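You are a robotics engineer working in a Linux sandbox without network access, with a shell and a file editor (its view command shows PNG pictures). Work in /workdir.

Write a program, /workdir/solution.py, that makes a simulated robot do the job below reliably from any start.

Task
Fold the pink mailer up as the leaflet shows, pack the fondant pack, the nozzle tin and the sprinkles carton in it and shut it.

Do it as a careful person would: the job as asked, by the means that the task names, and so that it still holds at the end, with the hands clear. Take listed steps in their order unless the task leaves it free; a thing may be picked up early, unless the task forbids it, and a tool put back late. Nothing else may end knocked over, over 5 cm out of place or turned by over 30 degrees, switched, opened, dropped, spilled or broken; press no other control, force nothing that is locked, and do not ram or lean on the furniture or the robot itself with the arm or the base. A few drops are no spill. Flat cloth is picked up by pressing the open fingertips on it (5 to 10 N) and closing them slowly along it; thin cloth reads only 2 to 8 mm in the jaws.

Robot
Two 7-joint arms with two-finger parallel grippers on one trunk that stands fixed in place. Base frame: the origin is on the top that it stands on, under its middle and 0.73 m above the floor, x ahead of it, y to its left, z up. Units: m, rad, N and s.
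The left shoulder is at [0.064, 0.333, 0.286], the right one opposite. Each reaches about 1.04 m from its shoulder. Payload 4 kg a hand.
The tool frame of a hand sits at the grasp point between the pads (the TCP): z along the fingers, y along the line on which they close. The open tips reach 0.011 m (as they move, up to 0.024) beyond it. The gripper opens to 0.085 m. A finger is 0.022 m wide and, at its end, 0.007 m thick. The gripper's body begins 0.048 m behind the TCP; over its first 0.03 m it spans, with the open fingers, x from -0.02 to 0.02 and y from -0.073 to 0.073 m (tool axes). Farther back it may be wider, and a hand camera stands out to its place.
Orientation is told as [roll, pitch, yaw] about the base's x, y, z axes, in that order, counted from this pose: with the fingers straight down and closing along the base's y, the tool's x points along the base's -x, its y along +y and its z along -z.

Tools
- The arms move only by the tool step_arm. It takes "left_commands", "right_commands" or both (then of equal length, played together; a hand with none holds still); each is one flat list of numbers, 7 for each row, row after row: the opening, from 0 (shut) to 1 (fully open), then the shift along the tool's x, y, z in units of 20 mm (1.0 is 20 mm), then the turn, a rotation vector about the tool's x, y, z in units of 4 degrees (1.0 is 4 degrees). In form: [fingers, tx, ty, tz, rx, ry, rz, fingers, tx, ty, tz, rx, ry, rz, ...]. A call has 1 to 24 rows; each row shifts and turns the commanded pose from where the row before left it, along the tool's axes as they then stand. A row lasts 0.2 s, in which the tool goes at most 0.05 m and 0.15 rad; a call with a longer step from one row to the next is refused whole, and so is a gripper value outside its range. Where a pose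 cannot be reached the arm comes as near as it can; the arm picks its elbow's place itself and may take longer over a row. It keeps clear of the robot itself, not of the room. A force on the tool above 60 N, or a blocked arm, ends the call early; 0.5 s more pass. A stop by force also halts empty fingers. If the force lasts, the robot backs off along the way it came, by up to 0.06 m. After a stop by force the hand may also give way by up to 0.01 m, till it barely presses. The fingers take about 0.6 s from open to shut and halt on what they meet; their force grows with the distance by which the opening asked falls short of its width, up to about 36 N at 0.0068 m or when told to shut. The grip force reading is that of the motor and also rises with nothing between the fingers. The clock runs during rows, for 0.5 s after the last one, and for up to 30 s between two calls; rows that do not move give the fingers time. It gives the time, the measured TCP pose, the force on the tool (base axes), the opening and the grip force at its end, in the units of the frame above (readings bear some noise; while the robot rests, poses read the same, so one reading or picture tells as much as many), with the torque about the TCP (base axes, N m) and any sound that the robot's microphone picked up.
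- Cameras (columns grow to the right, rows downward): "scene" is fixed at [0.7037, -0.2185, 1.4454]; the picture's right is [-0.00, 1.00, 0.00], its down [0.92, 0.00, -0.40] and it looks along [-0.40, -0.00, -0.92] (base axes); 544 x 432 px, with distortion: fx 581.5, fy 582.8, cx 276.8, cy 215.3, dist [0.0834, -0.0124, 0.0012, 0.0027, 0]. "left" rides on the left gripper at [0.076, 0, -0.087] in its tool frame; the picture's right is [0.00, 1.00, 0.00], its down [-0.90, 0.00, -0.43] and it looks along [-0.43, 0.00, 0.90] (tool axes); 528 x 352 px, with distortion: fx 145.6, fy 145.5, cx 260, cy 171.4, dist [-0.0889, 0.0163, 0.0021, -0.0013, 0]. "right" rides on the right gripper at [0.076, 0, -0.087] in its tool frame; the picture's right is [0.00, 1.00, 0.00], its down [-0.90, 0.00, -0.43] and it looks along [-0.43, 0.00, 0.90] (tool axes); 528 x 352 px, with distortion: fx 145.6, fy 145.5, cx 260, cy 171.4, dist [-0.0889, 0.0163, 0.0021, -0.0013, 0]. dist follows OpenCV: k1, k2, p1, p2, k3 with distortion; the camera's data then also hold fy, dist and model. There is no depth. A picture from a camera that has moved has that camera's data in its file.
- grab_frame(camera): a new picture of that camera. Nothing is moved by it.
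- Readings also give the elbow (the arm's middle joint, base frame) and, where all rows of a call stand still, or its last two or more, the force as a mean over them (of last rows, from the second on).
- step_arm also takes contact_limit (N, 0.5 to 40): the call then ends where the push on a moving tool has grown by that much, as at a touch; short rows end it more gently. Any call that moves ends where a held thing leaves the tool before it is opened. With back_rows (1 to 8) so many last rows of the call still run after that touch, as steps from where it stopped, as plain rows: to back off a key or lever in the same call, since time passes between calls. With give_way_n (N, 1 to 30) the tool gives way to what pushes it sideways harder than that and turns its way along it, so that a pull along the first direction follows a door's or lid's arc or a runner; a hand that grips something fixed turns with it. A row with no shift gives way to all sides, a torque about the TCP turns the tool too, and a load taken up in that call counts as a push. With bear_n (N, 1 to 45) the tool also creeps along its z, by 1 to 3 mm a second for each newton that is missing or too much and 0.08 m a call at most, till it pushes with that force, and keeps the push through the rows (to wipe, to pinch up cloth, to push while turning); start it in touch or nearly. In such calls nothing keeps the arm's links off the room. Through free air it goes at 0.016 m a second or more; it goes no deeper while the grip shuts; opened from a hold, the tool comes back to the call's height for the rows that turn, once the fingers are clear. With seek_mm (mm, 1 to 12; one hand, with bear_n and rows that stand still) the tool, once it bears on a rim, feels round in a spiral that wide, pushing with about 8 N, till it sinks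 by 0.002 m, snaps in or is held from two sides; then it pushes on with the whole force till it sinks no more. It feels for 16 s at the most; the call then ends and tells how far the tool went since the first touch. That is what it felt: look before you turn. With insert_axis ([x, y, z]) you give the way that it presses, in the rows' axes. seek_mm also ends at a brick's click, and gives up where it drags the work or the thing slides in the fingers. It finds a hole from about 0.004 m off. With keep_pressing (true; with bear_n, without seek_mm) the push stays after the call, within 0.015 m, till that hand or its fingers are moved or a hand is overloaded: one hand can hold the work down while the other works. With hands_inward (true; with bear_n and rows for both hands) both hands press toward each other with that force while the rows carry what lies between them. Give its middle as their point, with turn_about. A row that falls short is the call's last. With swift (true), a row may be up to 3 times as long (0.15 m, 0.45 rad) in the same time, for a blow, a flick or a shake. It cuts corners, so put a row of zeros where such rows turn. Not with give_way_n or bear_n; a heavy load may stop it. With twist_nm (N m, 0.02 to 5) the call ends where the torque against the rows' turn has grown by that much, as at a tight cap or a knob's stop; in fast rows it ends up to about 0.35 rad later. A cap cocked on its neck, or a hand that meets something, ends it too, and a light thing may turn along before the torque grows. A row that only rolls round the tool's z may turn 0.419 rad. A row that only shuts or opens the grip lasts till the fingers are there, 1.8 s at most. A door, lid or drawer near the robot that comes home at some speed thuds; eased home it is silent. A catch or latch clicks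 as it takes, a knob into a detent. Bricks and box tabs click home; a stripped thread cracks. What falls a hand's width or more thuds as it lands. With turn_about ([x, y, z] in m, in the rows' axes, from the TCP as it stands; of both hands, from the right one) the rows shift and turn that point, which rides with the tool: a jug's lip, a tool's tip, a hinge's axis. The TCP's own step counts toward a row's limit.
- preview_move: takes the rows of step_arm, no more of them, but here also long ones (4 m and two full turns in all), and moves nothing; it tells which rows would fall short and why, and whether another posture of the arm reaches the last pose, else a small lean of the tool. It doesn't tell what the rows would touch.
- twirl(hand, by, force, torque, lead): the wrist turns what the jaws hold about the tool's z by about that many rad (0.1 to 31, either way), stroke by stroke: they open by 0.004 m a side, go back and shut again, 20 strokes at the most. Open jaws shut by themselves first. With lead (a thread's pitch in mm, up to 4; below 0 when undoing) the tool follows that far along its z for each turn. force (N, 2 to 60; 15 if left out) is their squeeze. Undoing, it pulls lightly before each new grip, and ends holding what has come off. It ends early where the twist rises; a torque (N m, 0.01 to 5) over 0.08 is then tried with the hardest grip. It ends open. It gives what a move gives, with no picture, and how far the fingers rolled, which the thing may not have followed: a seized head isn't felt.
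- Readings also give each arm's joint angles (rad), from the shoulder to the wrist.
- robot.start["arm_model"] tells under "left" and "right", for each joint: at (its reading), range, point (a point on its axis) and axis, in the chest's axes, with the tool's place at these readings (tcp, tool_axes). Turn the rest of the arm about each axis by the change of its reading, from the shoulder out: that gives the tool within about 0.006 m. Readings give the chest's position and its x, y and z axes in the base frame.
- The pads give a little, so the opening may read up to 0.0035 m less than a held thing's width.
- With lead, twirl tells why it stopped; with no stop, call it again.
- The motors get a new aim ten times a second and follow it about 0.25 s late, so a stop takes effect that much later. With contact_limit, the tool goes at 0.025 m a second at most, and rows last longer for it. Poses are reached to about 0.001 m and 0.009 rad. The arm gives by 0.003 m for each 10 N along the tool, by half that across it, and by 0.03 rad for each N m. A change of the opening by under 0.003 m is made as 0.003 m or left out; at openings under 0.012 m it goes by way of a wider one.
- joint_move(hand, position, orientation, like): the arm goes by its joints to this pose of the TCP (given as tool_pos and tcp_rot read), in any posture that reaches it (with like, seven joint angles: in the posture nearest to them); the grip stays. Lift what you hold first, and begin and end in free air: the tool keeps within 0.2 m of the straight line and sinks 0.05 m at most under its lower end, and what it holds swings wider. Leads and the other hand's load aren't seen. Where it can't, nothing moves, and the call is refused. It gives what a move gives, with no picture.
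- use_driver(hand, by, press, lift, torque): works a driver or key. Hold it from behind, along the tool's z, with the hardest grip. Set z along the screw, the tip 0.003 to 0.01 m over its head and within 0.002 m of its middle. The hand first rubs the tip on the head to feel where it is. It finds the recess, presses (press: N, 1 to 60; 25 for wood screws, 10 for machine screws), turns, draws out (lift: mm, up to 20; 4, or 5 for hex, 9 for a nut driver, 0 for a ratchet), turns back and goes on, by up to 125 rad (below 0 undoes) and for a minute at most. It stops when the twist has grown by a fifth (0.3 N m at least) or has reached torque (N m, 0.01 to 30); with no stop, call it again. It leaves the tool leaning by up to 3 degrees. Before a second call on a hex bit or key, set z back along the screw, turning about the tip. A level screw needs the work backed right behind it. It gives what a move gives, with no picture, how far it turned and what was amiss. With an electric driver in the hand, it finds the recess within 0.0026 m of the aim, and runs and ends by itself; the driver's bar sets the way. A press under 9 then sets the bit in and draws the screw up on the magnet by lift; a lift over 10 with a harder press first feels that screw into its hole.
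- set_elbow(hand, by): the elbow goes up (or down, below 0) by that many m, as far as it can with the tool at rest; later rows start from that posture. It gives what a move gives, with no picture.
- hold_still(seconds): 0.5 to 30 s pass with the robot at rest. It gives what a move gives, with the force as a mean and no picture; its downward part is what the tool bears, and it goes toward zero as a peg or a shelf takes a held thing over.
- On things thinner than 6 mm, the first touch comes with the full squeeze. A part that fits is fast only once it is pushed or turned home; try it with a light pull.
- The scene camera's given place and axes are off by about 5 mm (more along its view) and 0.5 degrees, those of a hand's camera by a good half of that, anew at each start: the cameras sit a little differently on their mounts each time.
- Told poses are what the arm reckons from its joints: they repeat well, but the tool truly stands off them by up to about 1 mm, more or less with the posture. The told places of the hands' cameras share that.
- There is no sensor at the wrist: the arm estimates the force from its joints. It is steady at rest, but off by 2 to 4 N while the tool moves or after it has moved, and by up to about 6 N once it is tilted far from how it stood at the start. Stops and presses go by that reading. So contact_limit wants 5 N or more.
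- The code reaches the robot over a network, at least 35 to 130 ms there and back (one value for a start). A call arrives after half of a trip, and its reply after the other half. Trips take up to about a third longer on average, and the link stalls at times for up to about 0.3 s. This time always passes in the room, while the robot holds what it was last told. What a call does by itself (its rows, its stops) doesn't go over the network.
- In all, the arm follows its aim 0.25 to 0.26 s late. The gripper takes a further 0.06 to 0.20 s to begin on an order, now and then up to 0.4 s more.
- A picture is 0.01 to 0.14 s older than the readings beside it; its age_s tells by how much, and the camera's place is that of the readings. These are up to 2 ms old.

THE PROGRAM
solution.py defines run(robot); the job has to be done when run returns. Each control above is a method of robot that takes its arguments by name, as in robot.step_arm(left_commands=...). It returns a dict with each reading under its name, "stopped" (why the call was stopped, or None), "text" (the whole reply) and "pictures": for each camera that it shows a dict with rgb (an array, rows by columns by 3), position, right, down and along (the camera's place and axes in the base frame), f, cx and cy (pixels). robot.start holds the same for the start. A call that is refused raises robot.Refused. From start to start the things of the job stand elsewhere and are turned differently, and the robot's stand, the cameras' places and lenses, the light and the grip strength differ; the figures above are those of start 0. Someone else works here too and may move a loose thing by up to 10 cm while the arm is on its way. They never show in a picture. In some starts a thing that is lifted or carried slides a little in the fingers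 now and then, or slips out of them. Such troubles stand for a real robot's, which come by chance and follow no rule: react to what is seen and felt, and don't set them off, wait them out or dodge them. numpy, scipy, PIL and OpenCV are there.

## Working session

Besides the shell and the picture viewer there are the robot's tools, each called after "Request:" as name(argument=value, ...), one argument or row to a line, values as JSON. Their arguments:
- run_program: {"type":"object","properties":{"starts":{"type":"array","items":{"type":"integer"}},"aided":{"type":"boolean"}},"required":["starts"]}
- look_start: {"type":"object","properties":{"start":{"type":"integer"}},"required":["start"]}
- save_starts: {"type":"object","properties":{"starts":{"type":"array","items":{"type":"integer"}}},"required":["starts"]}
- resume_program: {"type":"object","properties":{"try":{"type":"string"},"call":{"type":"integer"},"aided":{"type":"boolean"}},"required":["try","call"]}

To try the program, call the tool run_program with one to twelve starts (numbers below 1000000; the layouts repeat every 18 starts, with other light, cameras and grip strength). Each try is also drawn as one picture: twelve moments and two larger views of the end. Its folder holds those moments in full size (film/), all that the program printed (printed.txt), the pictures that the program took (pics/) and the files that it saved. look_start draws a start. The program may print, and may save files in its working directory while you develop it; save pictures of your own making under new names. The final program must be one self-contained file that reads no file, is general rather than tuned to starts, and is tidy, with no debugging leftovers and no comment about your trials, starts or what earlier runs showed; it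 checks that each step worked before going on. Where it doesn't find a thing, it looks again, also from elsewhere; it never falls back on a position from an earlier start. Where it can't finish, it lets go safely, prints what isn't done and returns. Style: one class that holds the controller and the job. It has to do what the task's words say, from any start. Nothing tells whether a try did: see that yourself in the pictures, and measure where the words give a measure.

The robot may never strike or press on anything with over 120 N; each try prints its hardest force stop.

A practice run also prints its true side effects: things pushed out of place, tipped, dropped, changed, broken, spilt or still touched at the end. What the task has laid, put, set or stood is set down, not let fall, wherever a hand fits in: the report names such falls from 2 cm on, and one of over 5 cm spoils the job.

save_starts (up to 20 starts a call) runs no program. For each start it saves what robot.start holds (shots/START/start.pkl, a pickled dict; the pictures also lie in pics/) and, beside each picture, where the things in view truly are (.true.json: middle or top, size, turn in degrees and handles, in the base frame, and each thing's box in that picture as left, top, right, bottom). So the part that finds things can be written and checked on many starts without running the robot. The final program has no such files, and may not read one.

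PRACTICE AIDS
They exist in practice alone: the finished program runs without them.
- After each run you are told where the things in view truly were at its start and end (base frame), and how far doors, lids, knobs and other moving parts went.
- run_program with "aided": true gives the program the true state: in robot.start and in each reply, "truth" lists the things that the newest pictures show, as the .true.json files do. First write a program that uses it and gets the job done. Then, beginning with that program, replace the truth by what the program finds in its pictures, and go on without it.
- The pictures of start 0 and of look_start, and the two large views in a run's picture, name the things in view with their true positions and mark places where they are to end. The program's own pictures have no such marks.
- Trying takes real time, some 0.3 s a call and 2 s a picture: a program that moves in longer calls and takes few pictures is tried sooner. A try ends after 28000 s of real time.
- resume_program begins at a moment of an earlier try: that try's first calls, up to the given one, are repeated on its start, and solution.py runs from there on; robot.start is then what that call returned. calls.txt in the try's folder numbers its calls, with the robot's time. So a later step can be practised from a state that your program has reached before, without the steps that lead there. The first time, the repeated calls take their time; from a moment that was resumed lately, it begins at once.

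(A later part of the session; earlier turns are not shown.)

```bash
cd /workdir; ls; wc -l solution.py; cmp solution.py dev/plain_084.py && echo same; ls runs | tail -15; ls runs/084_start140 runs/084_start140/pics | head -100
```

```text
__pycache__
dev
geo.py
pics
runs
shots
solution.py
src
start0
v
1681 solution.py
same
083_start81
083_start87
083_start88
084_start140
084_start141
084_start142
084_start143
084_start144
084_start145
084_start146
084_start147
084_start148
084_start149
084_start150
084_start151
runs/084_start140:
calls.txt
film
film.png
pics
printed.txt
solution.py

runs/084_start140/pics:
000_left.json
000_left.png
000_right.json
000_right.png
000_scene.json
000_scene.png
002_left.json
002_left.png
003_right.json
003_right.png
006_left.json
006_left.png
007_right.json
007_right.png
009_left.json
009_left.png
010_right.json
010_right.png
013_left.json
013_left.png
014_right.json
014_right.png
015_scene.json
015_scene.png
022_left.json
022_left.png
031_left.json
031_left.png
033_left.json
033_left.png
051_right.json
051_right.png
053_right.json
053_right.png
071_left.json
071_left.png
073_left.json
073_left.png
090_left.json
090_left.png
091_right.json
091_right.png
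096_left.json
096_left.png
097_right.json
097_right.png
101_left.json
101_left.png
102_right.json
102_right.png
119_left.json
119_left.png
120_right.json
120_right.png
121_scene.json
121_scene.png
127_left.json
127_left.png
128_right.json
128_right.png
140_left.json
140_left.png
141_right.json
141_right.png
142_scene.json
142_scene.png
146_left.json
146_left.png
147_right.json
147_right.png
159_left.json
159_left.png
160_right.json
160_right.png
172_left.json
172_left.png
173_right.json
173_right.png
174_scene.json
174_scene.png
182_left.json
182_left.png
183_right.json
183_right.png
184_scene.json
184_scene.png
193_left.json
193_left.png
194_right.json
194_right.png
195_scene.json
```

```bash
cd /workdir; cat runs/084_start140/printed.txt; ls runs/084_start140/pics/*.png | tail -45 | xargs -n1 basename | tr '\n' ' '; ls runs/084_start140/film; cat src/g_run.py
```

```text
Trouble while moving the nozzle tin aside: the nozzle tin is not where it was.
The mailer is folded, packed and shut.
357_left.png 358_right.png 365_left.png 366_right.png 367_scene.png 372_left.png 373_right.png 374_scene.png 412_left.png 413_right.png 414_scene.png 420_right.png 422_right.png 427_left.png 428_right.png 436_right.png 440_left.png 441_right.png 442_scene.png 448_left.png 450_left.png 455_left.png 456_right.png 464_left.png 469_left.png 470_right.png 471_scene.png 475_left.png 476_right.png 489_left.png 491_left.png 497_left.png 498_right.png 506_left.png 510_left.png 511_right.png 531_left.png 532_right.png 533_scene.png 564_left.png 565_right.png 566_scene.png 569_left.png 570_right.png 571_scene.png 00_0s.png
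01_58s.png
02_105s.png
03_159s.png
04_238s.png
05_329s.png
06_413s.png
07_518s.png
08_589s.png
09_662s.png
10_769s.png
11_850s.png
    # ---- The job ----

    def attempt(self, what, step, hands=HANDS, tries=9):
        """Runs a step. After a mishap these hands withdraw and the step begins again."""
        for count in range(tries):
            try:
                if count:
                    self.withdraw(hands)
                return step(count > 0)
            except self.mishaps as trouble:
                print(f'Trouble while {what}: {trouble}.')
        raise RuntimeError(f'{what} keeps failing')

    def steps(self):
        def folding(folds, action, *arguments):
            def step(again):
                if again:
                    self.review(folds)
                action(*arguments)
            return step

        return [('looking for the mailer and the things', lambda again: self.survey()),
                ('clearing the table', lambda again: self.clear_table()),
                ('folding the front wall', folding(['front'], self.fold_front)),
                *(('creasing the flaps of an end', folding([], self.crease_side, side)) for side in SIDES),
                ('locking the first end', folding(['back', ('outer', 1)], self.first_end)),
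                ('locking the second end', folding([('outer', -1)], self.second_end)),
                *((f'packing the {name}', lambda again, name=name: self.pack(name, again)) for name in ITEMS),
                ('lowering the lid', folding(['lid', ('wing', 1), ('wing', -1)], self.lower_lid)),
                ('tucking the lid in', folding(['lid', 'tuck'], self.shut))]

    def run(self):
        steps = self.steps()
        try:
            while steps:
                self.attempt(*steps[0])
                steps.pop(0)
            print('The mailer is folded, packed and shut.')
        except RuntimeError as trouble:
            print(f'Stopped: {trouble}. Not done: ' + '; '.join(what for what, _ in steps) + '.')
            try:
                self.withdraw()
            except self.mishaps as trouble:
                print(f'The hands are open but could not move aside: {trouble}.')


def run(robot):
    MailerJob(robot).run()
```

Request:
run_program(
  starts=[152,153,154,155,156,157,158,159,160,161,162,163],
)

```text
start 152: the program ran to its end; ended at 787 s after 518 calls; force stops 0; side effects: none; picture: runs/085_start152/film.png
truly, at the start (base frame, m): pink mailer middle [0.166, -0.06, 0.002], turned 81.0 degrees; fondant pack middle [0.187, -0.383, 0.012], turned 0.0 degrees; pink mailer inside top [0.162, -0.059, 0.003], turned 81.0 degrees; nozzle tin middle [0.157, 0.322, 0.011], turned 93.0 degrees; sprinkles carton middle [0.091, 0.226, 0.013], turned 119.0 degrees; pink mailer right front ear middle [0.269, 0.049, 0.002], turned to -0.0 degrees (shut 90.0, open 0.0); pink mailer left front ear middle [0.228, -0.197, 0.002], turned to -0.0 degrees (shut 90.0, open 0.0); pink mailer front wall middle [0.25, -0.074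, 0.002], turned to 0.0 degrees (shut 90.0, open 0.0); pink mailer right inner wall middle [0.198, 0.134, 0.002], turned to 0.0 degrees (shut 90.0, open 0.0); pink mailer right wall top middle [0.193, 0.103, 0.002], turned to 0.0 degrees (shut 90.0, open 0.0); pink mailer right outer wall middle [0.188, 0.071, 0.002], turned to -0.0 degrees (shut 90.0, open 0.0); pink mailer left outer wall middle [0.144, -0.191, 0.002], turned to -0.0 degrees (shut 90.0, open 0.0); pink mailer left wall top middle [0.139, -0.222, 0.002], turned to 0.0 degrees (shut 90.0, open 0.0); pink mailer left inner wall middle [0.134, -0.254, 0.002], turned to 0.0 degrees (shut 90.0, open 0.0)
truly, at the end (base frame, m): pink mailer left wall top middle [0.165, -0.19, 0.059], turned to 91.8 degrees (shut 90.0, open 0.0); pink mailer left outer wall middle [0.165, -0.193, 0.031], turned to 89.5 degrees (shut 90.0, open 0.0); pink mailer left lid wing middle [0.166, -0.183, 0.038], turned to 88.3 degrees (shut 90.0, open 0.0); pink mailer left inner wall middle [0.165, -0.187, 0.031], turned to 88.0 degrees (shut 90.0, open 0.0); pink mailer tuck flap middle [0.221, -0.091, 0.033], turned to 90.6 degrees (shut 90.0, open 0.0); pink mailer front wall middle [0.224, -0.091, 0.03], turned to 89.1 degrees (shut 90.0, open 0.0); pink mailer lid middle [0.167, -0.09, 0.059], turned to 89.0 degrees (shut 90.0, open 0.0); pink mailer back wall middle [0.112, -0.089, 0.031], turned to 91.3 degrees (shut 90.0, open 0.0); pink mailer right wall top middle [0.169, 0.01, 0.059], turned to 91.3 degrees (shut 90.0, open 0.0); pink mailer right outer wall middle [0.169, 0.014, 0.031], turned to 89.5 degrees (shut 90.0, open 0.0); pink mailer right inner wall middle [0.169, 0.007, 0.031], turned to 88.5 degrees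 (shut 90.0, open 0.0); pink mailer right lid wing middle [0.17, 0.003, 0.038], turned to 88.3 degrees (shut 90.0, open 0.0)
truly, parts that move: pink mailer right front ear turns from 90 (shut) to 0 (open) degrees: -0 at the start, -0.7 to 151.5 on the way, 89.5 at the end; pink mailer left front ear turns from 90 (shut) to 0 (open) degrees: -0 at the start, -10.9 to 152.2 on the way, 89.5 at the end; pink mailer front wall turns from 90 (shut) to 0 (open) degrees: 0 at the start, 0 to 140.1 on the way, 89.1 at the end; pink mailer right inner wall turns from 90 (shut) to 0 (open) degrees: 0 at the start, 0 to 154.4 on the way, 88.5 at the end; pink mailer right wall top turns from 90 (shut) to 0 (open) degrees: 0 at the start, 0 to 94.1 on the way, 91.3 at the end; pink mailer right outer wall turns from 90 (shut) to 0 (open) degrees: -0 at the start, -0.1 to 90.5 on the way, 89.5 at the end; pink mailer left outer wall turns from 90 (shut) to 0 (open) degrees: -0 at the start, -0.1 to 90.6 on the way, 89.5 at the end; pink mailer left wall top turns from 90 (shut) to 0 (open) degrees: 0 at the start, -0.1 to 95.1 on the way, 91.8 at the end
The mailer is folded, packed and shut.

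start 153: the program ran to its end; ended at 858 s after 535 calls; force stops 0; side effects: none; picture: runs/085_start153/film.png
truly, at the start (base frame, m): pink mailer middle [0.166, 0.118, 0.002], turned -104.0 degrees; fondant pack middle [0.042, 0.567, 0.012], turned 30.0 degrees; pink mailer inside top [0.17, 0.117, 0.003], turned -104.0 degrees; nozzle tin middle [0.009, -0.092, 0.011], turned -161.0 degrees; sprinkles carton middle [0.372, -0.106, 0.013], turned 168.0 degrees; leaflet middle [0.535, 0.447, 0.133], turned -91.0 degrees; pink mailer lid middle [0.331, 0.077, 0.002], turned to -0.0 degrees (shut 90.0, open 0.0); pink mailer tuck flap middle [0.408, 0.057, 0.002], turned to -0.0 degrees (shut 90.0, open 0.0); pink mailer left lid wing middle [0.359, 0.186, 0.002], turned to 0.0 degrees (shut 90.0, open 0.0); pink mailer back wall middle [0.249, 0.097, 0.002], turned to -0.0 degrees (shut 90.0, open 0.0); pink mailer right lid wing middle [0.304, -0.033, 0.002], turned to 0.0 degrees (shut 90.0, open 0.0); pink mailer left inner wall middle [0.214, 0.309, 0.002], turned to 0.0 degrees (shut 90.0, open 0.0); pink mailer left back ear middle [0.279, 0.219, 0.002], turned to 0.0 degrees (shut 90.0, open 0.0); pink mailer right back ear middle [0.217, -0.023, 0.002], turned to 0.0 degrees (shut 90.0, open 0.0); pink mailer left wall top middle [0.207, 0.278, 0.002], turned to 0.0 degrees (shut 90.0, open 0.0); pink mailer left outer wall middle [0.199, 0.247, 0.002], turned to -0.0 degrees (shut 90.0, open 0.0)
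truly, at the end (base frame, m): leaflet middle [0.535, 0.447, 0.133], turned -91.0 degrees; pink mailer left wall top middle [0.166, -0.193, 0.059], turned to 92.2 degrees (shut 90.0, open 0.0); pink mailer left outer wall middle [0.166, -0.196, 0.031], turned to 89.6 degrees (shut 90.0, open 0.0); pink mailer left lid wing middle [0.166, -0.185, 0.036], turned to 87.9 degrees (shut 90.0, open 0.0); pink mailer left inner wall middle [0.166, -0.189, 0.031], turned to 88.0 degrees (shut 90.0, open 0.0); pink mailer front wall middle [0.224, -0.093, 0.03], turned to 89.1 degrees (shut 90.0, open 0.0); pink mailer lid middle [0.167, -0.093, 0.058], turned to 90.5 degrees (shut 90.0, open 0.0); pink mailer back wall middle [0.111, -0.092, 0.031], turned to 91.3 degrees (shut 90.0, open 0.0); pink mailer right wall top middle [0.167, 0.008, 0.059], turned to 91.2 degrees (shut 90.0, open 0.0); pink mailer right outer wall middle [0.167, 0.011, 0.031], turned to 89.6 degrees (shut 90.0, open 0.0); pink mailer right inner wall middle [0.167, 0.004, 0.031], turned to 89.2 degrees (shut 90.0, open 0.0)
truly, parts that move: pink mailer lid turns from 90 (shut) to 0 (open) degrees: -0 at the start, -0.2 to 90.5 on the way, 90.5 at the end; pink mailer tuck flap turns from 90 (shut) to 0 (open) degrees: -0 at the start, -0 to 113.7 on the way, 89.1 at the end; pink mailer left lid wing turns from 90 (shut) to 0 (open) degrees: 0 at the start, 0 to 93.6 on the way, 87.9 at the end; pink mailer back wall turns from 90 (shut) to 0 (open) degrees: -0 at the start, -0 to 91.3 on the way, 91.3 at the end; pink mailer right lid wing turns from 90 (shut) to 0 (open) degrees: 0 at the start, 0 to 94.7 on the way, 88 at the end; pink mailer left inner wall turns from 90 (shut) to 0 (open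) degrees: 0 at the start, 0 to 154.3 on the way, 88 at the end; pink mailer left back ear turns from 90 (shut) to 0 (open) degrees: 0 at the start, 0 to 150.5 on the way, 89.5 at the end; pink mailer right back ear turns from 90 (shut) to 0 (open) degrees: 0 at the start, 0 to 149.2 on the way, 89.5 at the end
The mailer is folded, packed and shut.

start 154: the program ran to its end; ended at 908 s after 546 calls; force stops 0; side effects: none; picture: runs/085_start154/film.png
truly, at the start (base frame, m): pink mailer middle [0.195, 0.157, 0.002], turned -79.0 degrees; fondant pack middle [0.107, 0.545, 0.012], turned -101.0 degrees; pink mailer inside top [0.199, 0.158, 0.003], turned -79.0 degrees; nozzle tin middle [0.13, -0.185, 0.011], turned -176.0 degrees; sprinkles carton middle [0.07, -0.095, 0.013], turned 60.0 degrees; leaflet middle [0.482, 0.603, 0.133], turned -96.0 degrees; pink mailer right lid wing middle [0.383, 0.079, 0.002], turned to 0.0 degrees (shut 90.0, open 0.0); pink mailer right back ear middle [0.301, 0.051, 0.002], turned to 0.0 degrees (shut 90.0, open 0.0); pink mailer lid middle [0.361, 0.19, 0.002], turned to -0.0 degrees (shut 90.0, open 0.0); pink mailer back wall middle [0.279, 0.174, 0.002], turned to -0.0 degrees (shut 90.0, open 0.0); pink mailer right outer wall middle [0.22, 0.027, 0.002], turned to -0.0 degrees (shut 90.0, open 0.0); pink mailer tuck flap middle [0.44, 0.205, 0.002], turned to -0.0 degrees (shut 90.0, open 0.0); pink mailer right wall top middle [0.226, -0.005, 0.002], turned to 0.0 degrees (shut 90.0, open 0.0); pink mailer left lid wing middle [0.34, 0.301, 0.002], turned to 0.0 degrees (shut 90.0, open 0.0); pink mailer right inner wall middle [0.232, -0.036, 0.002], turned to 0.0 degrees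 (shut 90.0, open 0.0); pink mailer left back ear middle [0.253, 0.296, 0.002], turned to 0.0 degrees (shut 90.0, open 0.0)
truly, at the end (base frame, m): pink mailer left wall top middle [0.168, -0.191, 0.059], turned to 91.5 degrees (shut 90.0, open 0.0); pink mailer left outer wall middle [0.168, -0.194, 0.031], turned to 89.5 degrees (shut 90.0, open 0.0); pink mailer left lid wing middle [0.168, -0.183, 0.037], turned to 88.5 degrees (shut 90.0, open 0.0); pink mailer left inner wall middle [0.168, -0.187, 0.031], turned to 88.1 degrees (shut 90.0, open 0.0); pink mailer front wall middle [0.226, -0.091, 0.03], turned to 89.5 degrees (shut 90.0, open 0.0); leaflet middle [0.482, 0.603, 0.133], turned -96.0 degrees; pink mailer lid middle [0.169, -0.09, 0.058], turned to 90.6 degrees (shut 90.0, open 0.0); pink mailer back wall middle [0.114, -0.09, 0.031], turned to 90.9 degrees (shut 90.0, open 0.0); pink mailer right wall top middle [0.171, 0.01, 0.06], turned to 90.2 degrees (shut 90.0, open 0.0); pink mailer right outer wall middle [0.171, 0.013, 0.031], turned to 89.5 degrees (shut 90.0, open 0.0)
truly, parts that move: pink mailer right lid wing turns from 90 (shut) to 0 (open) degrees: 0 at the start, 0 to 93.7 on the way, 88.4 at the end; pink mailer right back ear turns from 90 (shut) to 0 (open) degrees: 0 at the start, 0 to 150.6 on the way, 89.5 at the end; pink mailer lid turns from 90 (shut) to 0 (open) degrees: -0 at the start, -0.3 to 90.6 on the way, 90.6 at the end; pink mailer back wall turns from 90 (shut) to 0 (open) degrees: -0 at the start, -0 to 91.3 on the way, 90.9 at the end; pink mailer right outer wall turns from 90 (shut) to 0 (open) degrees: -0 at the start, -0.1 to 90.7 on the way, 89.5 at the end; pink mailer tuck flap turns from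 90 (shut) to 0 (open) degrees: -0 at the start, -0 to 114.2 on the way, 89 at the end; pink mailer right wall top turns from 90 (shut) to 0 (open) degrees: 0 at the start, 0 to 93.1 on the way, 90.2 at the end; pink mailer left lid wing turns from 90 (shut) to 0 (open) degrees: 0 at the start, 0 to 93.9 on the way, 88.5 at the end
Trouble while moving the sprinkles carton aside: the sprinkles carton is not where it was.
The mailer is folded, packed and shut.

start 155: the program ran to its end; ended at 1032 s after 627 calls; force stops 0; side effects: none; picture: runs/085_start155/film.png
truly, at the start (base frame, m): pink mailer middle [0.26, -0.159, 0.002], turned 78.0 degrees; fondant pack middle [0.28, -0.536, 0.012], turned 56.0 degrees; pink mailer inside top [0.256, -0.158, 0.003], turned 78.0 degrees; nozzle tin middle [0.233, 0.14, 0.011], turned -134.0 degrees; sprinkles carton middle [0.056, 0.107, 0.013], turned -152.0 degrees; pink mailer right front ear middle [0.368, -0.054, 0.002], turned to -0.0 degrees (shut 90.0, open 0.0); pink mailer right wall top middle [0.294, 0.002, 0.002], turned to 0.0 degrees (shut 90.0, open 0.0); pink mailer right outer wall middle [0.287, -0.03, 0.002], turned to -0.0 degrees (shut 90.0, open 0.0); pink mailer right inner wall middle [0.3, 0.033, 0.002], turned to 0.0 degrees (shut 90.0, open 0.0); pink mailer front wall middle [0.343, -0.177, 0.002], turned to -0.0 degrees (shut 90.0, open 0.0); pink mailer right back ear middle [0.203, -0.02, 0.002], turned to 0.0 degrees (shut 90.0, open 0.0); pink mailer back wall middle [0.176, -0.142, 0.002], turned to -0.0 degrees (shut 90.0, open 0.0); pink mailer right lid wing middle [0.116, -0.013, 0.002], turned to 0.0 degrees (shut 90.0, open 0.0); pink mailer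 left front ear middle [0.317, -0.299, 0.002], turned to -0.0 degrees (shut 90.0, open 0.0); pink mailer left inner wall middle [0.219, -0.352, 0.002], turned to 0.0 degrees (shut 90.0, open 0.0); pink mailer lid middle [0.094, -0.124, 0.002], turned to -0.0 degrees (shut 90.0, open 0.0)
truly, at the end (base frame, m): pink mailer left wall top middle [0.17, -0.191, 0.059], turned to 92.1 degrees (shut 90.0, open 0.0); pink mailer left outer wall middle [0.17, -0.194, 0.031], turned to 89.5 degrees (shut 90.0, open 0.0); pink mailer left lid wing middle [0.17, -0.183, 0.036], turned to 88.5 degrees (shut 90.0, open 0.0); pink mailer left inner wall middle [0.17, -0.187, 0.031], turned to 87.5 degrees (shut 90.0, open 0.0); pink mailer front wall middle [0.23, -0.093, 0.03], turned to 89.5 degrees (shut 90.0, open 0.0); pink mailer lid middle [0.172, -0.091, 0.058], turned to 91.0 degrees (shut 90.0, open 0.0); pink mailer back wall middle [0.117, -0.089, 0.031], turned to 90.9 degrees (shut 90.0, open 0.0); pink mailer right wall top middle [0.176, 0.009, 0.059], turned to 91.2 degrees (shut 90.0, open 0.0); pink mailer right outer wall middle [0.176, 0.013, 0.031], turned to 89.5 degrees (shut 90.0, open 0.0); pink mailer right inner wall middle [0.176, 0.006, 0.031], turned to 88.6 degrees (shut 90.0, open 0.0)
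truly, parts that move: pink mailer right front ear turns from 90 (shut) to 0 (open) degrees: -0 at the start, -0.8 to 152 on the way, 89.5 at the end; pink mailer right wall top turns from 90 (shut) to 0 (open) degrees: 0 at the start, 0 to 94.1 on the way, 91.2 at the end; pink mailer right outer wall turns from 90 (shut) to 0 (open) degrees: -0 at the start, -0.1 to 90.5 on the way, 89.5 at the end; pink mailer right inner wall turns from 90 (shut) to 0 (open) degrees: 0 at the start, 0 to 154.4 on the way, 88.6 at the end; pink mailer front wall turns from 90 (shut) to 0 (open) degrees: -0 at the start, -0 to 139.7 on the way, 89.5 at the end; pink mailer right back ear turns from 90 (shut) to 0 (open) degrees: 0 at the start, 0 to 149.3 on the way, 89.5 at the end; pink mailer back wall turns from 90 (shut) to 0 (open) degrees: -0 at the start, -0.1 to 91.3 on the way, 90.9 at the end; pink mailer right lid wing turns from 90 (shut) to 0 (open) degrees: 0 at the start, 0 to 93.5 on the way, 88.4 at the end
Trouble while moving the nozzle tin aside: stopped in row 5 (left hand): the held thing left the tool; the commanded pose is now the measured one.
Trouble while moving the nozzle tin aside: stopped in row 1 (left hand): the held thing left the tool; the commanded pose is now the measured one.
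Trouble while folding the front wall: the fold front rests at 22 degrees.
Trouble while packing the nozzle tin: stopped in row 8 (left hand): the held thing left the tool; the commanded pose is now the measured one.
Trouble while packing the sprinkles carton: stopped in row 7 (right hand): the held thing left the tool; the commanded pose is now the measured one.
The mailer is folded, packed and shut.

start 156: the program ran to its end; ended at 807 s after 526 calls; force stops 0; side effects: none; picture: runs/085_start156/film.png
truly, at the start (base frame, m): pink mailer middle [0.223, -0.234, 0.002], turned 77.0 degrees; fondant pack middle [0.175, -0.571, 0.012], turned 173.0 degrees; pink mailer inside top [0.219, -0.233, 0.003], turned 77.0 degrees; nozzle tin middle [0.268, 0.231, 0.011], turned 113.0 degrees; sprinkles carton middle [0.112, 0.065, 0.013], turned -130.0 degrees; pink mailer left front ear middle [0.276, -0.375, 0.002], turned to -0.0 degrees (shut 90.0, open 0.0); pink mailer left inner wall middle [0.178, -0.425, 0.002], turned to 0.0 degrees (shut 90.0, open 0.0); pink mailer left wall top middle [0.185, -0.395, 0.002], turned to 0.0 degrees (shut 90.0, open 0.0); pink mailer left outer wall middle [0.192, -0.363, 0.002], turned to -0.0 degrees (shut 90.0, open 0.0); pink mailer front wall middle [0.306, -0.254, 0.002], turned to 0.0 degrees (shut 90.0, open 0.0); pink mailer right front ear middle [0.334, -0.132, 0.002], turned to -0.0 degrees (shut 90.0, open 0.0); pink mailer left back ear middle [0.112, -0.336, 0.002], turned to 0.0 degrees (shut 90.0, open 0.0); pink mailer right inner wall middle [0.268, -0.043, 0.002], turned to 0.0 degrees (shut 90.0, open 0.0); pink mailer right wall top middle [0.261, -0.074, 0.002], turned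 to 0.0 degrees (shut 90.0, open 0.0); pink mailer right outer wall middle [0.253, -0.105, 0.002], turned to -0.0 degrees (shut 90.0, open 0.0); pink mailer back wall middle [0.14, -0.214, 0.002], turned to -0.0 degrees (shut 90.0, open 0.0)
truly, at the end (base frame, m): pink mailer left wall top middle [0.166, -0.189, 0.059], turned to 92.3 degrees (shut 90.0, open 0.0); pink mailer left outer wall middle [0.166, -0.192, 0.031], turned to 89.6 degrees (shut 90.0, open 0.0); pink mailer left lid wing middle [0.166, -0.181, 0.038], turned to 88.2 degrees (shut 90.0, open 0.0); pink mailer left inner wall middle [0.166, -0.185, 0.031], turned to 87.6 degrees (shut 90.0, open 0.0); pink mailer front wall middle [0.224, -0.089, 0.03], turned to 89.1 degrees (shut 90.0, open 0.0); pink mailer tuck flap middle [0.221, -0.089, 0.033], turned to 90.3 degrees (shut 90.0, open 0.0); pink mailer lid middle [0.167, -0.088, 0.059], turned to 89.3 degrees (shut 90.0, open 0.0); pink mailer back wall middle [0.111, -0.088, 0.031], turned to 91.3 degrees (shut 90.0, open 0.0); pink mailer right wall top middle [0.168, 0.012, 0.06], turned to 90.7 degrees (shut 90.0, open 0.0); pink mailer right outer wall middle [0.168, 0.015, 0.031], turned to 89.5 degrees (shut 90.0, open 0.0); pink mailer right inner wall middle [0.168, 0.008, 0.031], turned to 89.3 degrees (shut 90.0, open 0.0); pink mailer right lid wing middle [0.168, 0.004, 0.038], turned to 88.1 degrees (shut 90.0, open 0.0)
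truly, parts that move: pink mailer left front ear turns from 90 (shut) to 0 (open) degrees: -0 at the start, -13.3 to 152.6 on the way, 89.5 at the end; pink mailer left inner wall turns from 90 (shut) to 0 (open) degrees: 0 at the start, 0 to 154.3 on the way, 87.6 at the end; pink mailer left wall top turns from 90 (shut) to 0 (open) degrees: 0 at the start, 0 to 95.2 on the way, 92.3 at the end; pink mailer left outer wall turns from 90 (shut) to 0 (open) degrees: -0 at the start, -0.1 to 90.6 on the way, 89.6 at the end; pink mailer front wall turns from 90 (shut) to 0 (open) degrees: 0 at the start, 0 to 141.2 on the way, 89.1 at the end; pink mailer right front ear turns from 90 (shut) to 0 (open) degrees: -0 at the start, -13.3 to 152.9 on the way, 89.5 at the end; pink mailer left back ear turns from 90 (shut) to 0 (open) degrees: 0 at the start, 0 to 151.5 on the way, 89.5 at the end; pink mailer right inner wall turns from 90 (shut) to 0 (open) degrees: 0 at the start, 0 to 154.3 on the way, 89.3 at the end
The mailer is folded, packed and shut.

start 157: the program ran to its end; ended at 821 s after 530 calls; force stops 0; side effects: none; picture: runs/085_start157/film.png
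truly, at the start (base frame, m): pink mailer middle [0.206, -0.144, 0.002], turned 60.0 degrees; fondant pack middle [0.23, -0.525, 0.012], turned -44.0 degrees; pink mailer inside top [0.202, -0.142, 0.003], turned 60.0 degrees; nozzle tin middle [0.278, 0.151, 0.011], turned -20.0 degrees; sprinkles carton middle [0.098, 0.193, 0.013], turned 162.0 degrees; pink mailer right front ear middle [0.341, -0.078, 0.002], turned to -0.0 degrees (shut 90.0, open 0.0); pink mailer right wall top middle [0.289, -0.002, 0.002], turned to 0.0 degrees (shut 90.0, open 0.0); pink mailer right outer wall middle [0.272, -0.03, 0.002], turned to -0.0 degrees (shut 90.0, open 0.0); pink mailer right inner wall middle [0.304, 0.026, 0.002], turned to 0.0 degrees (shut 90.0, open 0.0); pink mailer front wall middle [0.28, -0.187, 0.002], turned to 0.0 degrees (shut 90.0, open 0.0); pink mailer right back ear middle [0.196, 0.006, 0.002], turned to 0.0 degrees (shut 90.0, open 0.0); pink mailer back wall middle [0.132, -0.101, 0.002], turned to -0.0 degrees (shut 90.0, open 0.0); pink mailer right lid wing middle [0.115, 0.039, 0.002], turned to 0.0 degrees (shut 90.0, open 0.0); pink mailer left front ear middle [0.216, -0.294, 0.002], turned to -0.0 degrees (shut 90.0, open 0.0); pink mailer left outer wall middle [0.139, -0.259, 0.002], turned to -0.0 degrees (shut 90.0, open 0.0); pink mailer lid middle [0.059, -0.059, 0.002], turned to -0.0 degrees (shut 90.0, open 0.0)
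truly, at the end (base frame, m): pink mailer left wall top middle [0.165, -0.191, 0.059], turned to 91.4 degrees (shut 90.0, open 0.0); pink mailer left outer wall middle [0.165, -0.194, 0.031], turned to 89.6 degrees (shut 90.0, open 0.0); pink mailer left lid wing middle [0.166, -0.183, 0.038], turned to 87.7 degrees (shut 90.0, open 0.0); pink mailer left inner wall middle [0.165, -0.188, 0.031], turned to 89.1 degrees (shut 90.0, open 0.0); pink mailer front wall middle [0.225, -0.092, 0.03], turned to 89.2 degrees (shut 90.0, open 0.0); pink mailer tuck flap middle [0.222, -0.092, 0.033], turned to 90.1 degrees (shut 90.0, open 0.0); pink mailer lid middle [0.168, -0.091, 0.059], turned to 89.5 degrees (shut 90.0, open 0.0); pink mailer back wall middle [0.112, -0.089, 0.031], turned to 91.2 degrees (shut 90.0, open 0.0); pink mailer right wall top middle [0.17, 0.01, 0.06], turned to 90.7 degrees (shut 90.0, open 0.0); pink mailer right outer wall middle [0.17, 0.013, 0.031], turned to 89.6 degrees (shut 90.0, open 0.0); pink mailer right inner wall middle [0.17, 0.006, 0.031], turned to 89.8 degrees (shut 90.0, open 0.0); pink mailer right lid wing middle [0.171, 0.002, 0.038], turned to 87.7 degrees (shut 90.0, open 0.0)
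truly, parts that move: pink mailer right front ear turns from 90 (shut) to 0 (open) degrees: -0 at the start, -0.6 to 150.4 on the way, 89.5 at the end; pink mailer right wall top turns from 90 (shut) to 0 (open) degrees: 0 at the start, 0 to 94.1 on the way, 90.7 at the end; pink mailer right outer wall turns from 90 (shut) to 0 (open) degrees: -0 at the start, -0.1 to 90.5 on the way, 89.6 at the end; pink mailer right inner wall turns from 90 (shut) to 0 (open) degrees: 0 at the start, 0 to 154.3 on the way, 89.8 at the end; pink mailer front wall turns from 90 (shut) to 0 (open) degrees: 0 at the start, 0 to 141.9 on the way, 89.2 at the end; pink mailer right back ear turns from 90 (shut) to 0 (open) degrees: 0 at the start, 0 to 150.1 on the way, 89.5 at the end; pink mailer back wall turns from 90 (shut) to 0 (open) degrees: -0 at the start, -0.1 to 91.3 on the way, 91.2 at the end; pink mailer right lid wing turns from 90 (shut) to 0 (open) degrees: 0 at the start, -0.2 to 93.4 on the way, 87.7 at the end
Trouble while moving the sprinkles carton aside: the sprinkles carton is not where it was.
Trouble while moving the sprinkles carton aside: the sprinkles carton is not where it was.
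The mailer is folded, packed and shut.

start 158: the program ran to its end; ended at 839 s after 522 calls; force stops 0; side effects: none; picture: runs/085_start158/film.png
truly, at the start (base frame, m): pink mailer middle [0.242, -0.063, 0.002], turned 74.0 degrees; fondant pack middle [0.194, -0.414, 0.012], turned 39.0 degrees; pink mailer inside top [0.238, -0.062, 0.003], turned 74.0 degrees; nozzle tin middle [0.212, 0.267, 0.011], turned -98.0 degrees; sprinkles carton middle [-0.002, 0.147, 0.013], turned -27.0 degrees; pink mailer right front ear middle [0.358, 0.033, 0.002], turned to -0.0 degrees (shut 90.0, open 0.0); pink mailer right inner wall middle [0.297, 0.125, 0.002], turned to 0.0 degrees (shut 90.0, open 0.0); pink mailer right wall top middle [0.288, 0.095, 0.002], turned to 0.0 degrees (shut 90.0, open 0.0); pink mailer right outer wall middle [0.279, 0.064, 0.002], turned to -0.0 degrees (shut 90.0, open 0.0); pink mailer front wall middle [0.324, -0.087, 0.002], turned to 0.0 degrees (shut 90.0, open 0.0); pink mailer right back ear middle [0.196, 0.08, 0.002], turned to 0.0 degrees (shut 90.0, open 0.0); pink mailer left front ear middle [0.288, -0.207, 0.002], turned to -0.0 degrees (shut 90.0, open 0.0); pink mailer back wall middle [0.16, -0.039, 0.002], turned to -0.0 degrees (shut 90.0, open 0.0); pink mailer right lid wing middle [0.11, 0.093, 0.002], turned to 0.0 degrees (shut 90.0, open 0.0); pink mailer left outer wall middle [0.205, -0.191, 0.002], turned to -0.0 degrees (shut 90.0, open 0.0)
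truly, at the end (base frame, m): pink mailer left wall top middle [0.164, -0.19, 0.06], turned to 90.6 degrees (shut 90.0, open 0.0); pink mailer left outer wall middle [0.164, -0.193, 0.031], turned to 89.5 degrees (shut 90.0, open 0.0); pink mailer left lid wing middle [0.164, -0.182, 0.037], turned to 88.3 degrees (shut 90.0, open 0.0); pink mailer left inner wall middle [0.164, -0.186, 0.031], turned to 89.2 degrees (shut 90.0, open 0.0); pink mailer front wall middle [0.223, -0.091, 0.03], turned to 89.2 degrees (shut 90.0, open 0.0); pink mailer tuck flap middle [0.22, -0.091, 0.031], turned to 89.3 degrees (shut 90.0, open 0.0); pink mailer lid middle [0.165, -0.09, 0.058], turned to 90.3 degrees (shut 90.0, open 0.0); pink mailer back wall middle [0.11, -0.089, 0.031], turned to 91.2 degrees (shut 90.0, open 0.0); pink mailer right wall top middle [0.168, 0.01, 0.06], turned to 90.2 degrees (shut 90.0, open 0.0); pink mailer right outer wall middle [0.168, 0.014, 0.031], turned to 89.5 degrees (shut 90.0, open 0.0); pink mailer right lid wing middle [0.168, 0.003, 0.037], turned to 88.3 degrees (shut 90.0, open 0.0)
truly, parts that move: pink mailer right front ear turns from 90 (shut) to 0 (open) degrees: -0 at the start, -10.9 to 149.8 on the way, 89.5 at the end; pink mailer right inner wall turns from 90 (shut) to 0 (open) degrees: 0 at the start, 0 to 154.4 on the way, 89.7 at the end; pink mailer right wall top turns from 90 (shut) to 0 (open) degrees: 0 at the start, 0 to 94.1 on the way, 90.2 at the end; pink mailer right outer wall turns from 90 (shut) to 0 (open) degrees: -0 at the start, -0.1 to 90.6 on the way, 89.5 at the end; pink mailer front wall turns from 90 (shut) to 0 (open) degrees: 0 at the start, 0 to 140.1 on the way, 89.2 at the end;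 pink mailer right back ear turns from 90 (shut) to 0 (open) degrees: 0 at the start, 0 to 150.8 on the way, 89.5 at the end; pink mailer left front ear turns from 90 (shut) to 0 (open) degrees: -0 at the start, -10.9 to 152.9 on the way, 89.5 at the end; pink mailer back wall turns from 90 (shut) to 0 (open) degrees: -0 at the start, -0 to 91.3 on the way, 91.2 at the end
The mailer is folded, packed and shut.

start 159: the program ran to its end; ended at 797 s after 514 calls; force stops 0; side effects: none; picture: runs/085_start159/film.png
truly, at the start (base frame, m): pink mailer middle [0.172, -0.134, 0.002], turned 80.0 degrees; fondant pack middle [0.253, -0.387, 0.012], turned -146.0 degrees; pink mailer inside top [0.168, -0.133, 0.003], turned 80.0 degrees; nozzle tin middle [0.128, 0.203, 0.011], turned -65.0 degrees; sprinkles carton middle [0.231, 0.184, 0.013], turned 69.0 degrees; pink mailer left front ear middle [0.234, -0.271, 0.002], turned to -0.0 degrees (shut 90.0, open 0.0); pink mailer right front ear middle [0.276, -0.025, 0.002], turned to -0.0 degrees (shut 90.0, open 0.0); pink mailer left inner wall middle [0.139, -0.328, 0.002], turned to 0.0 degrees (shut 90.0, open 0.0); pink mailer left wall top middle [0.144, -0.296, 0.002], turned to 0.0 degrees (shut 90.0, open 0.0); pink mailer front wall middle [0.256, -0.148, 0.002], turned to 0.0 degrees (shut 90.0, open 0.0); pink mailer left outer wall middle [0.15, -0.264, 0.002], turned to -0.0 degrees (shut 90.0, open 0.0); pink mailer right inner wall middle [0.206, 0.06, 0.002], turned to 0.0 degrees (shut 90.0, open 0.0); pink mailer right wall top middle [0.2, 0.029, 0.002], turned to 0.0 degrees (shut 90.0, open 0.0); pink mailer right outer wall middle [0.195, -0.003, 0.002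], turned to -0.0 degrees (shut 90.0, open 0.0)
truly, at the end (base frame, m): pink mailer left wall top middle [0.165, -0.192, 0.059], turned to 91.7 degrees (shut 90.0, open 0.0); pink mailer left outer wall middle [0.165, -0.195, 0.031], turned to 89.6 degrees (shut 90.0, open 0.0); pink mailer left lid wing middle [0.165, -0.184, 0.036], turned to 88.0 degrees (shut 90.0, open 0.0); pink mailer left inner wall middle [0.165, -0.188, 0.031], turned to 88.5 degrees (shut 90.0, open 0.0); pink mailer front wall middle [0.223, -0.093, 0.03], turned to 89.1 degrees (shut 90.0, open 0.0); pink mailer lid middle [0.166, -0.092, 0.057], turned to 91.1 degrees (shut 90.0, open 0.0); pink mailer right wall top middle [0.168, 0.009, 0.059], turned to 91.0 degrees (shut 90.0, open 0.0); pink mailer right outer wall middle [0.168, 0.012, 0.031], turned to 89.6 degrees (shut 90.0, open 0.0); pink mailer right inner wall middle [0.168, 0.005, 0.031], turned to 89.4 degrees (shut 90.0, open 0.0)
truly, parts that move: pink mailer left front ear turns from 90 (shut) to 0 (open) degrees: -0 at the start, -11.8 to 150.4 on the way, 89.5 at the end; pink mailer right front ear turns from 90 (shut) to 0 (open) degrees: -0 at the start, -0.7 to 151.9 on the way, 89.5 at the end; pink mailer left inner wall turns from 90 (shut) to 0 (open) degrees: 0 at the start, -0.1 to 154.4 on the way, 88.5 at the end; pink mailer left wall top turns from 90 (shut) to 0 (open) degrees: 0 at the start, 0 to 95 on the way, 91.7 at the end; pink mailer front wall turns from 90 (shut) to 0 (open) degrees: 0 at the start, 0 to 140.5 on the way, 89.1 at the end; pink mailer left outer wall turns from 90 (shut) to 0 (open) degrees: -0 at the start, -0.1 to 90.6 on the way, 89.6 at the end; pink mailer right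 inner wall turns from 90 (shut) to 0 (open) degrees: 0 at the start, 0 to 154.4 on the way, 89.4 at the end; pink mailer right wall top turns from 90 (shut) to 0 (open) degrees: 0 at the start, 0 to 94.1 on the way, 91 at the end
The mailer is folded, packed and shut.

start 160: the program ran to its end; ended at 843 s after 542 calls; force stops 0; side effects: none; picture: runs/085_start160/film.png
truly, at the start (base frame, m): pink mailer middle [0.206, -0.105, 0.002], turned 100.0 degrees; fondant pack middle [0.231, -0.495, 0.012], turned 49.0 degrees; pink mailer inside top [0.202, -0.105, 0.003], turned 100.0 degrees; nozzle tin middle [0.033, 0.204, 0.011], turned -58.0 degrees; sprinkles carton middle [0.288, 0.183, 0.013], turned 27.0 degrees; pink mailer right front ear middle [0.267, 0.033, 0.002], turned to -0.0 degrees (shut 90.0, open 0.0); pink mailer front wall middle [0.29, -0.09, 0.002], turned to 0.0 degrees (shut 90.0, open 0.0); pink mailer right outer wall middle [0.182, 0.026, 0.002], turned to -0.0 degrees (shut 90.0, open 0.0); pink mailer right wall top middle [0.177, 0.058, 0.002], turned to 0.0 degrees (shut 90.0, open 0.0); pink mailer right inner wall middle [0.171, 0.089, 0.002], turned to 0.0 degrees (shut 90.0, open 0.0); pink mailer left front ear middle [0.31, -0.213, 0.002], turned to -0.0 degrees (shut 90.0, open 0.0); pink mailer left inner wall middle [0.24, -0.298, 0.002], turned to 0.0 degrees (shut 90.0, open 0.0); pink mailer left wall top middle [0.234, -0.267, 0.002], turned to 0.0 degrees (shut 90.0, open 0.0); pink mailer right back ear middle [0.101, 0.003, 0.002], turned to 0.0 degrees (shut 90.0, open 0.0); pink mailer left outer wall middle [0.229, -0.235, 0.002], turned to -0.0 degrees (shut 90.0, open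 0.0); pink mailer back wall middle [0.121, -0.12, 0.002], turned to -0.0 degrees (shut 90.0, open 0.0)
truly, at the end (base frame, m): pink mailer left wall top middle [0.17, -0.193, 0.059], turned to 92.2 degrees (shut 90.0, open 0.0); pink mailer left outer wall middle [0.17, -0.196, 0.031], turned to 89.6 degrees (shut 90.0, open 0.0); pink mailer left lid wing middle [0.17, -0.185, 0.037], turned to 87.7 degrees (shut 90.0, open 0.0); pink mailer left inner wall middle [0.17, -0.19, 0.031], turned to 88.3 degrees (shut 90.0, open 0.0); pink mailer front wall middle [0.231, -0.095, 0.03], turned to 89.4 degrees (shut 90.0, open 0.0); pink mailer tuck flap middle [0.228, -0.095, 0.032], turned to 89.3 degrees (shut 90.0, open 0.0); pink mailer lid middle [0.174, -0.093, 0.058], turned to 90.2 degrees (shut 90.0, open 0.0); pink mailer back wall middle [0.118, -0.09, 0.031], turned to 91.0 degrees (shut 90.0, open 0.0); pink mailer right wall top middle [0.178, 0.007, 0.06], turned to 90.3 degrees (shut 90.0, open 0.0); pink mailer right outer wall middle [0.179, 0.011, 0.031], turned to 89.6 degrees (shut 90.0, open 0.0); pink mailer right inner wall middle [0.178, 0.004, 0.031], turned to 90.2 degrees (shut 90.0, open 0.0); pink mailer right lid wing middle [0.178, 0.0, 0.037], turned to 87.7 degrees (shut 90.0, open 0.0)
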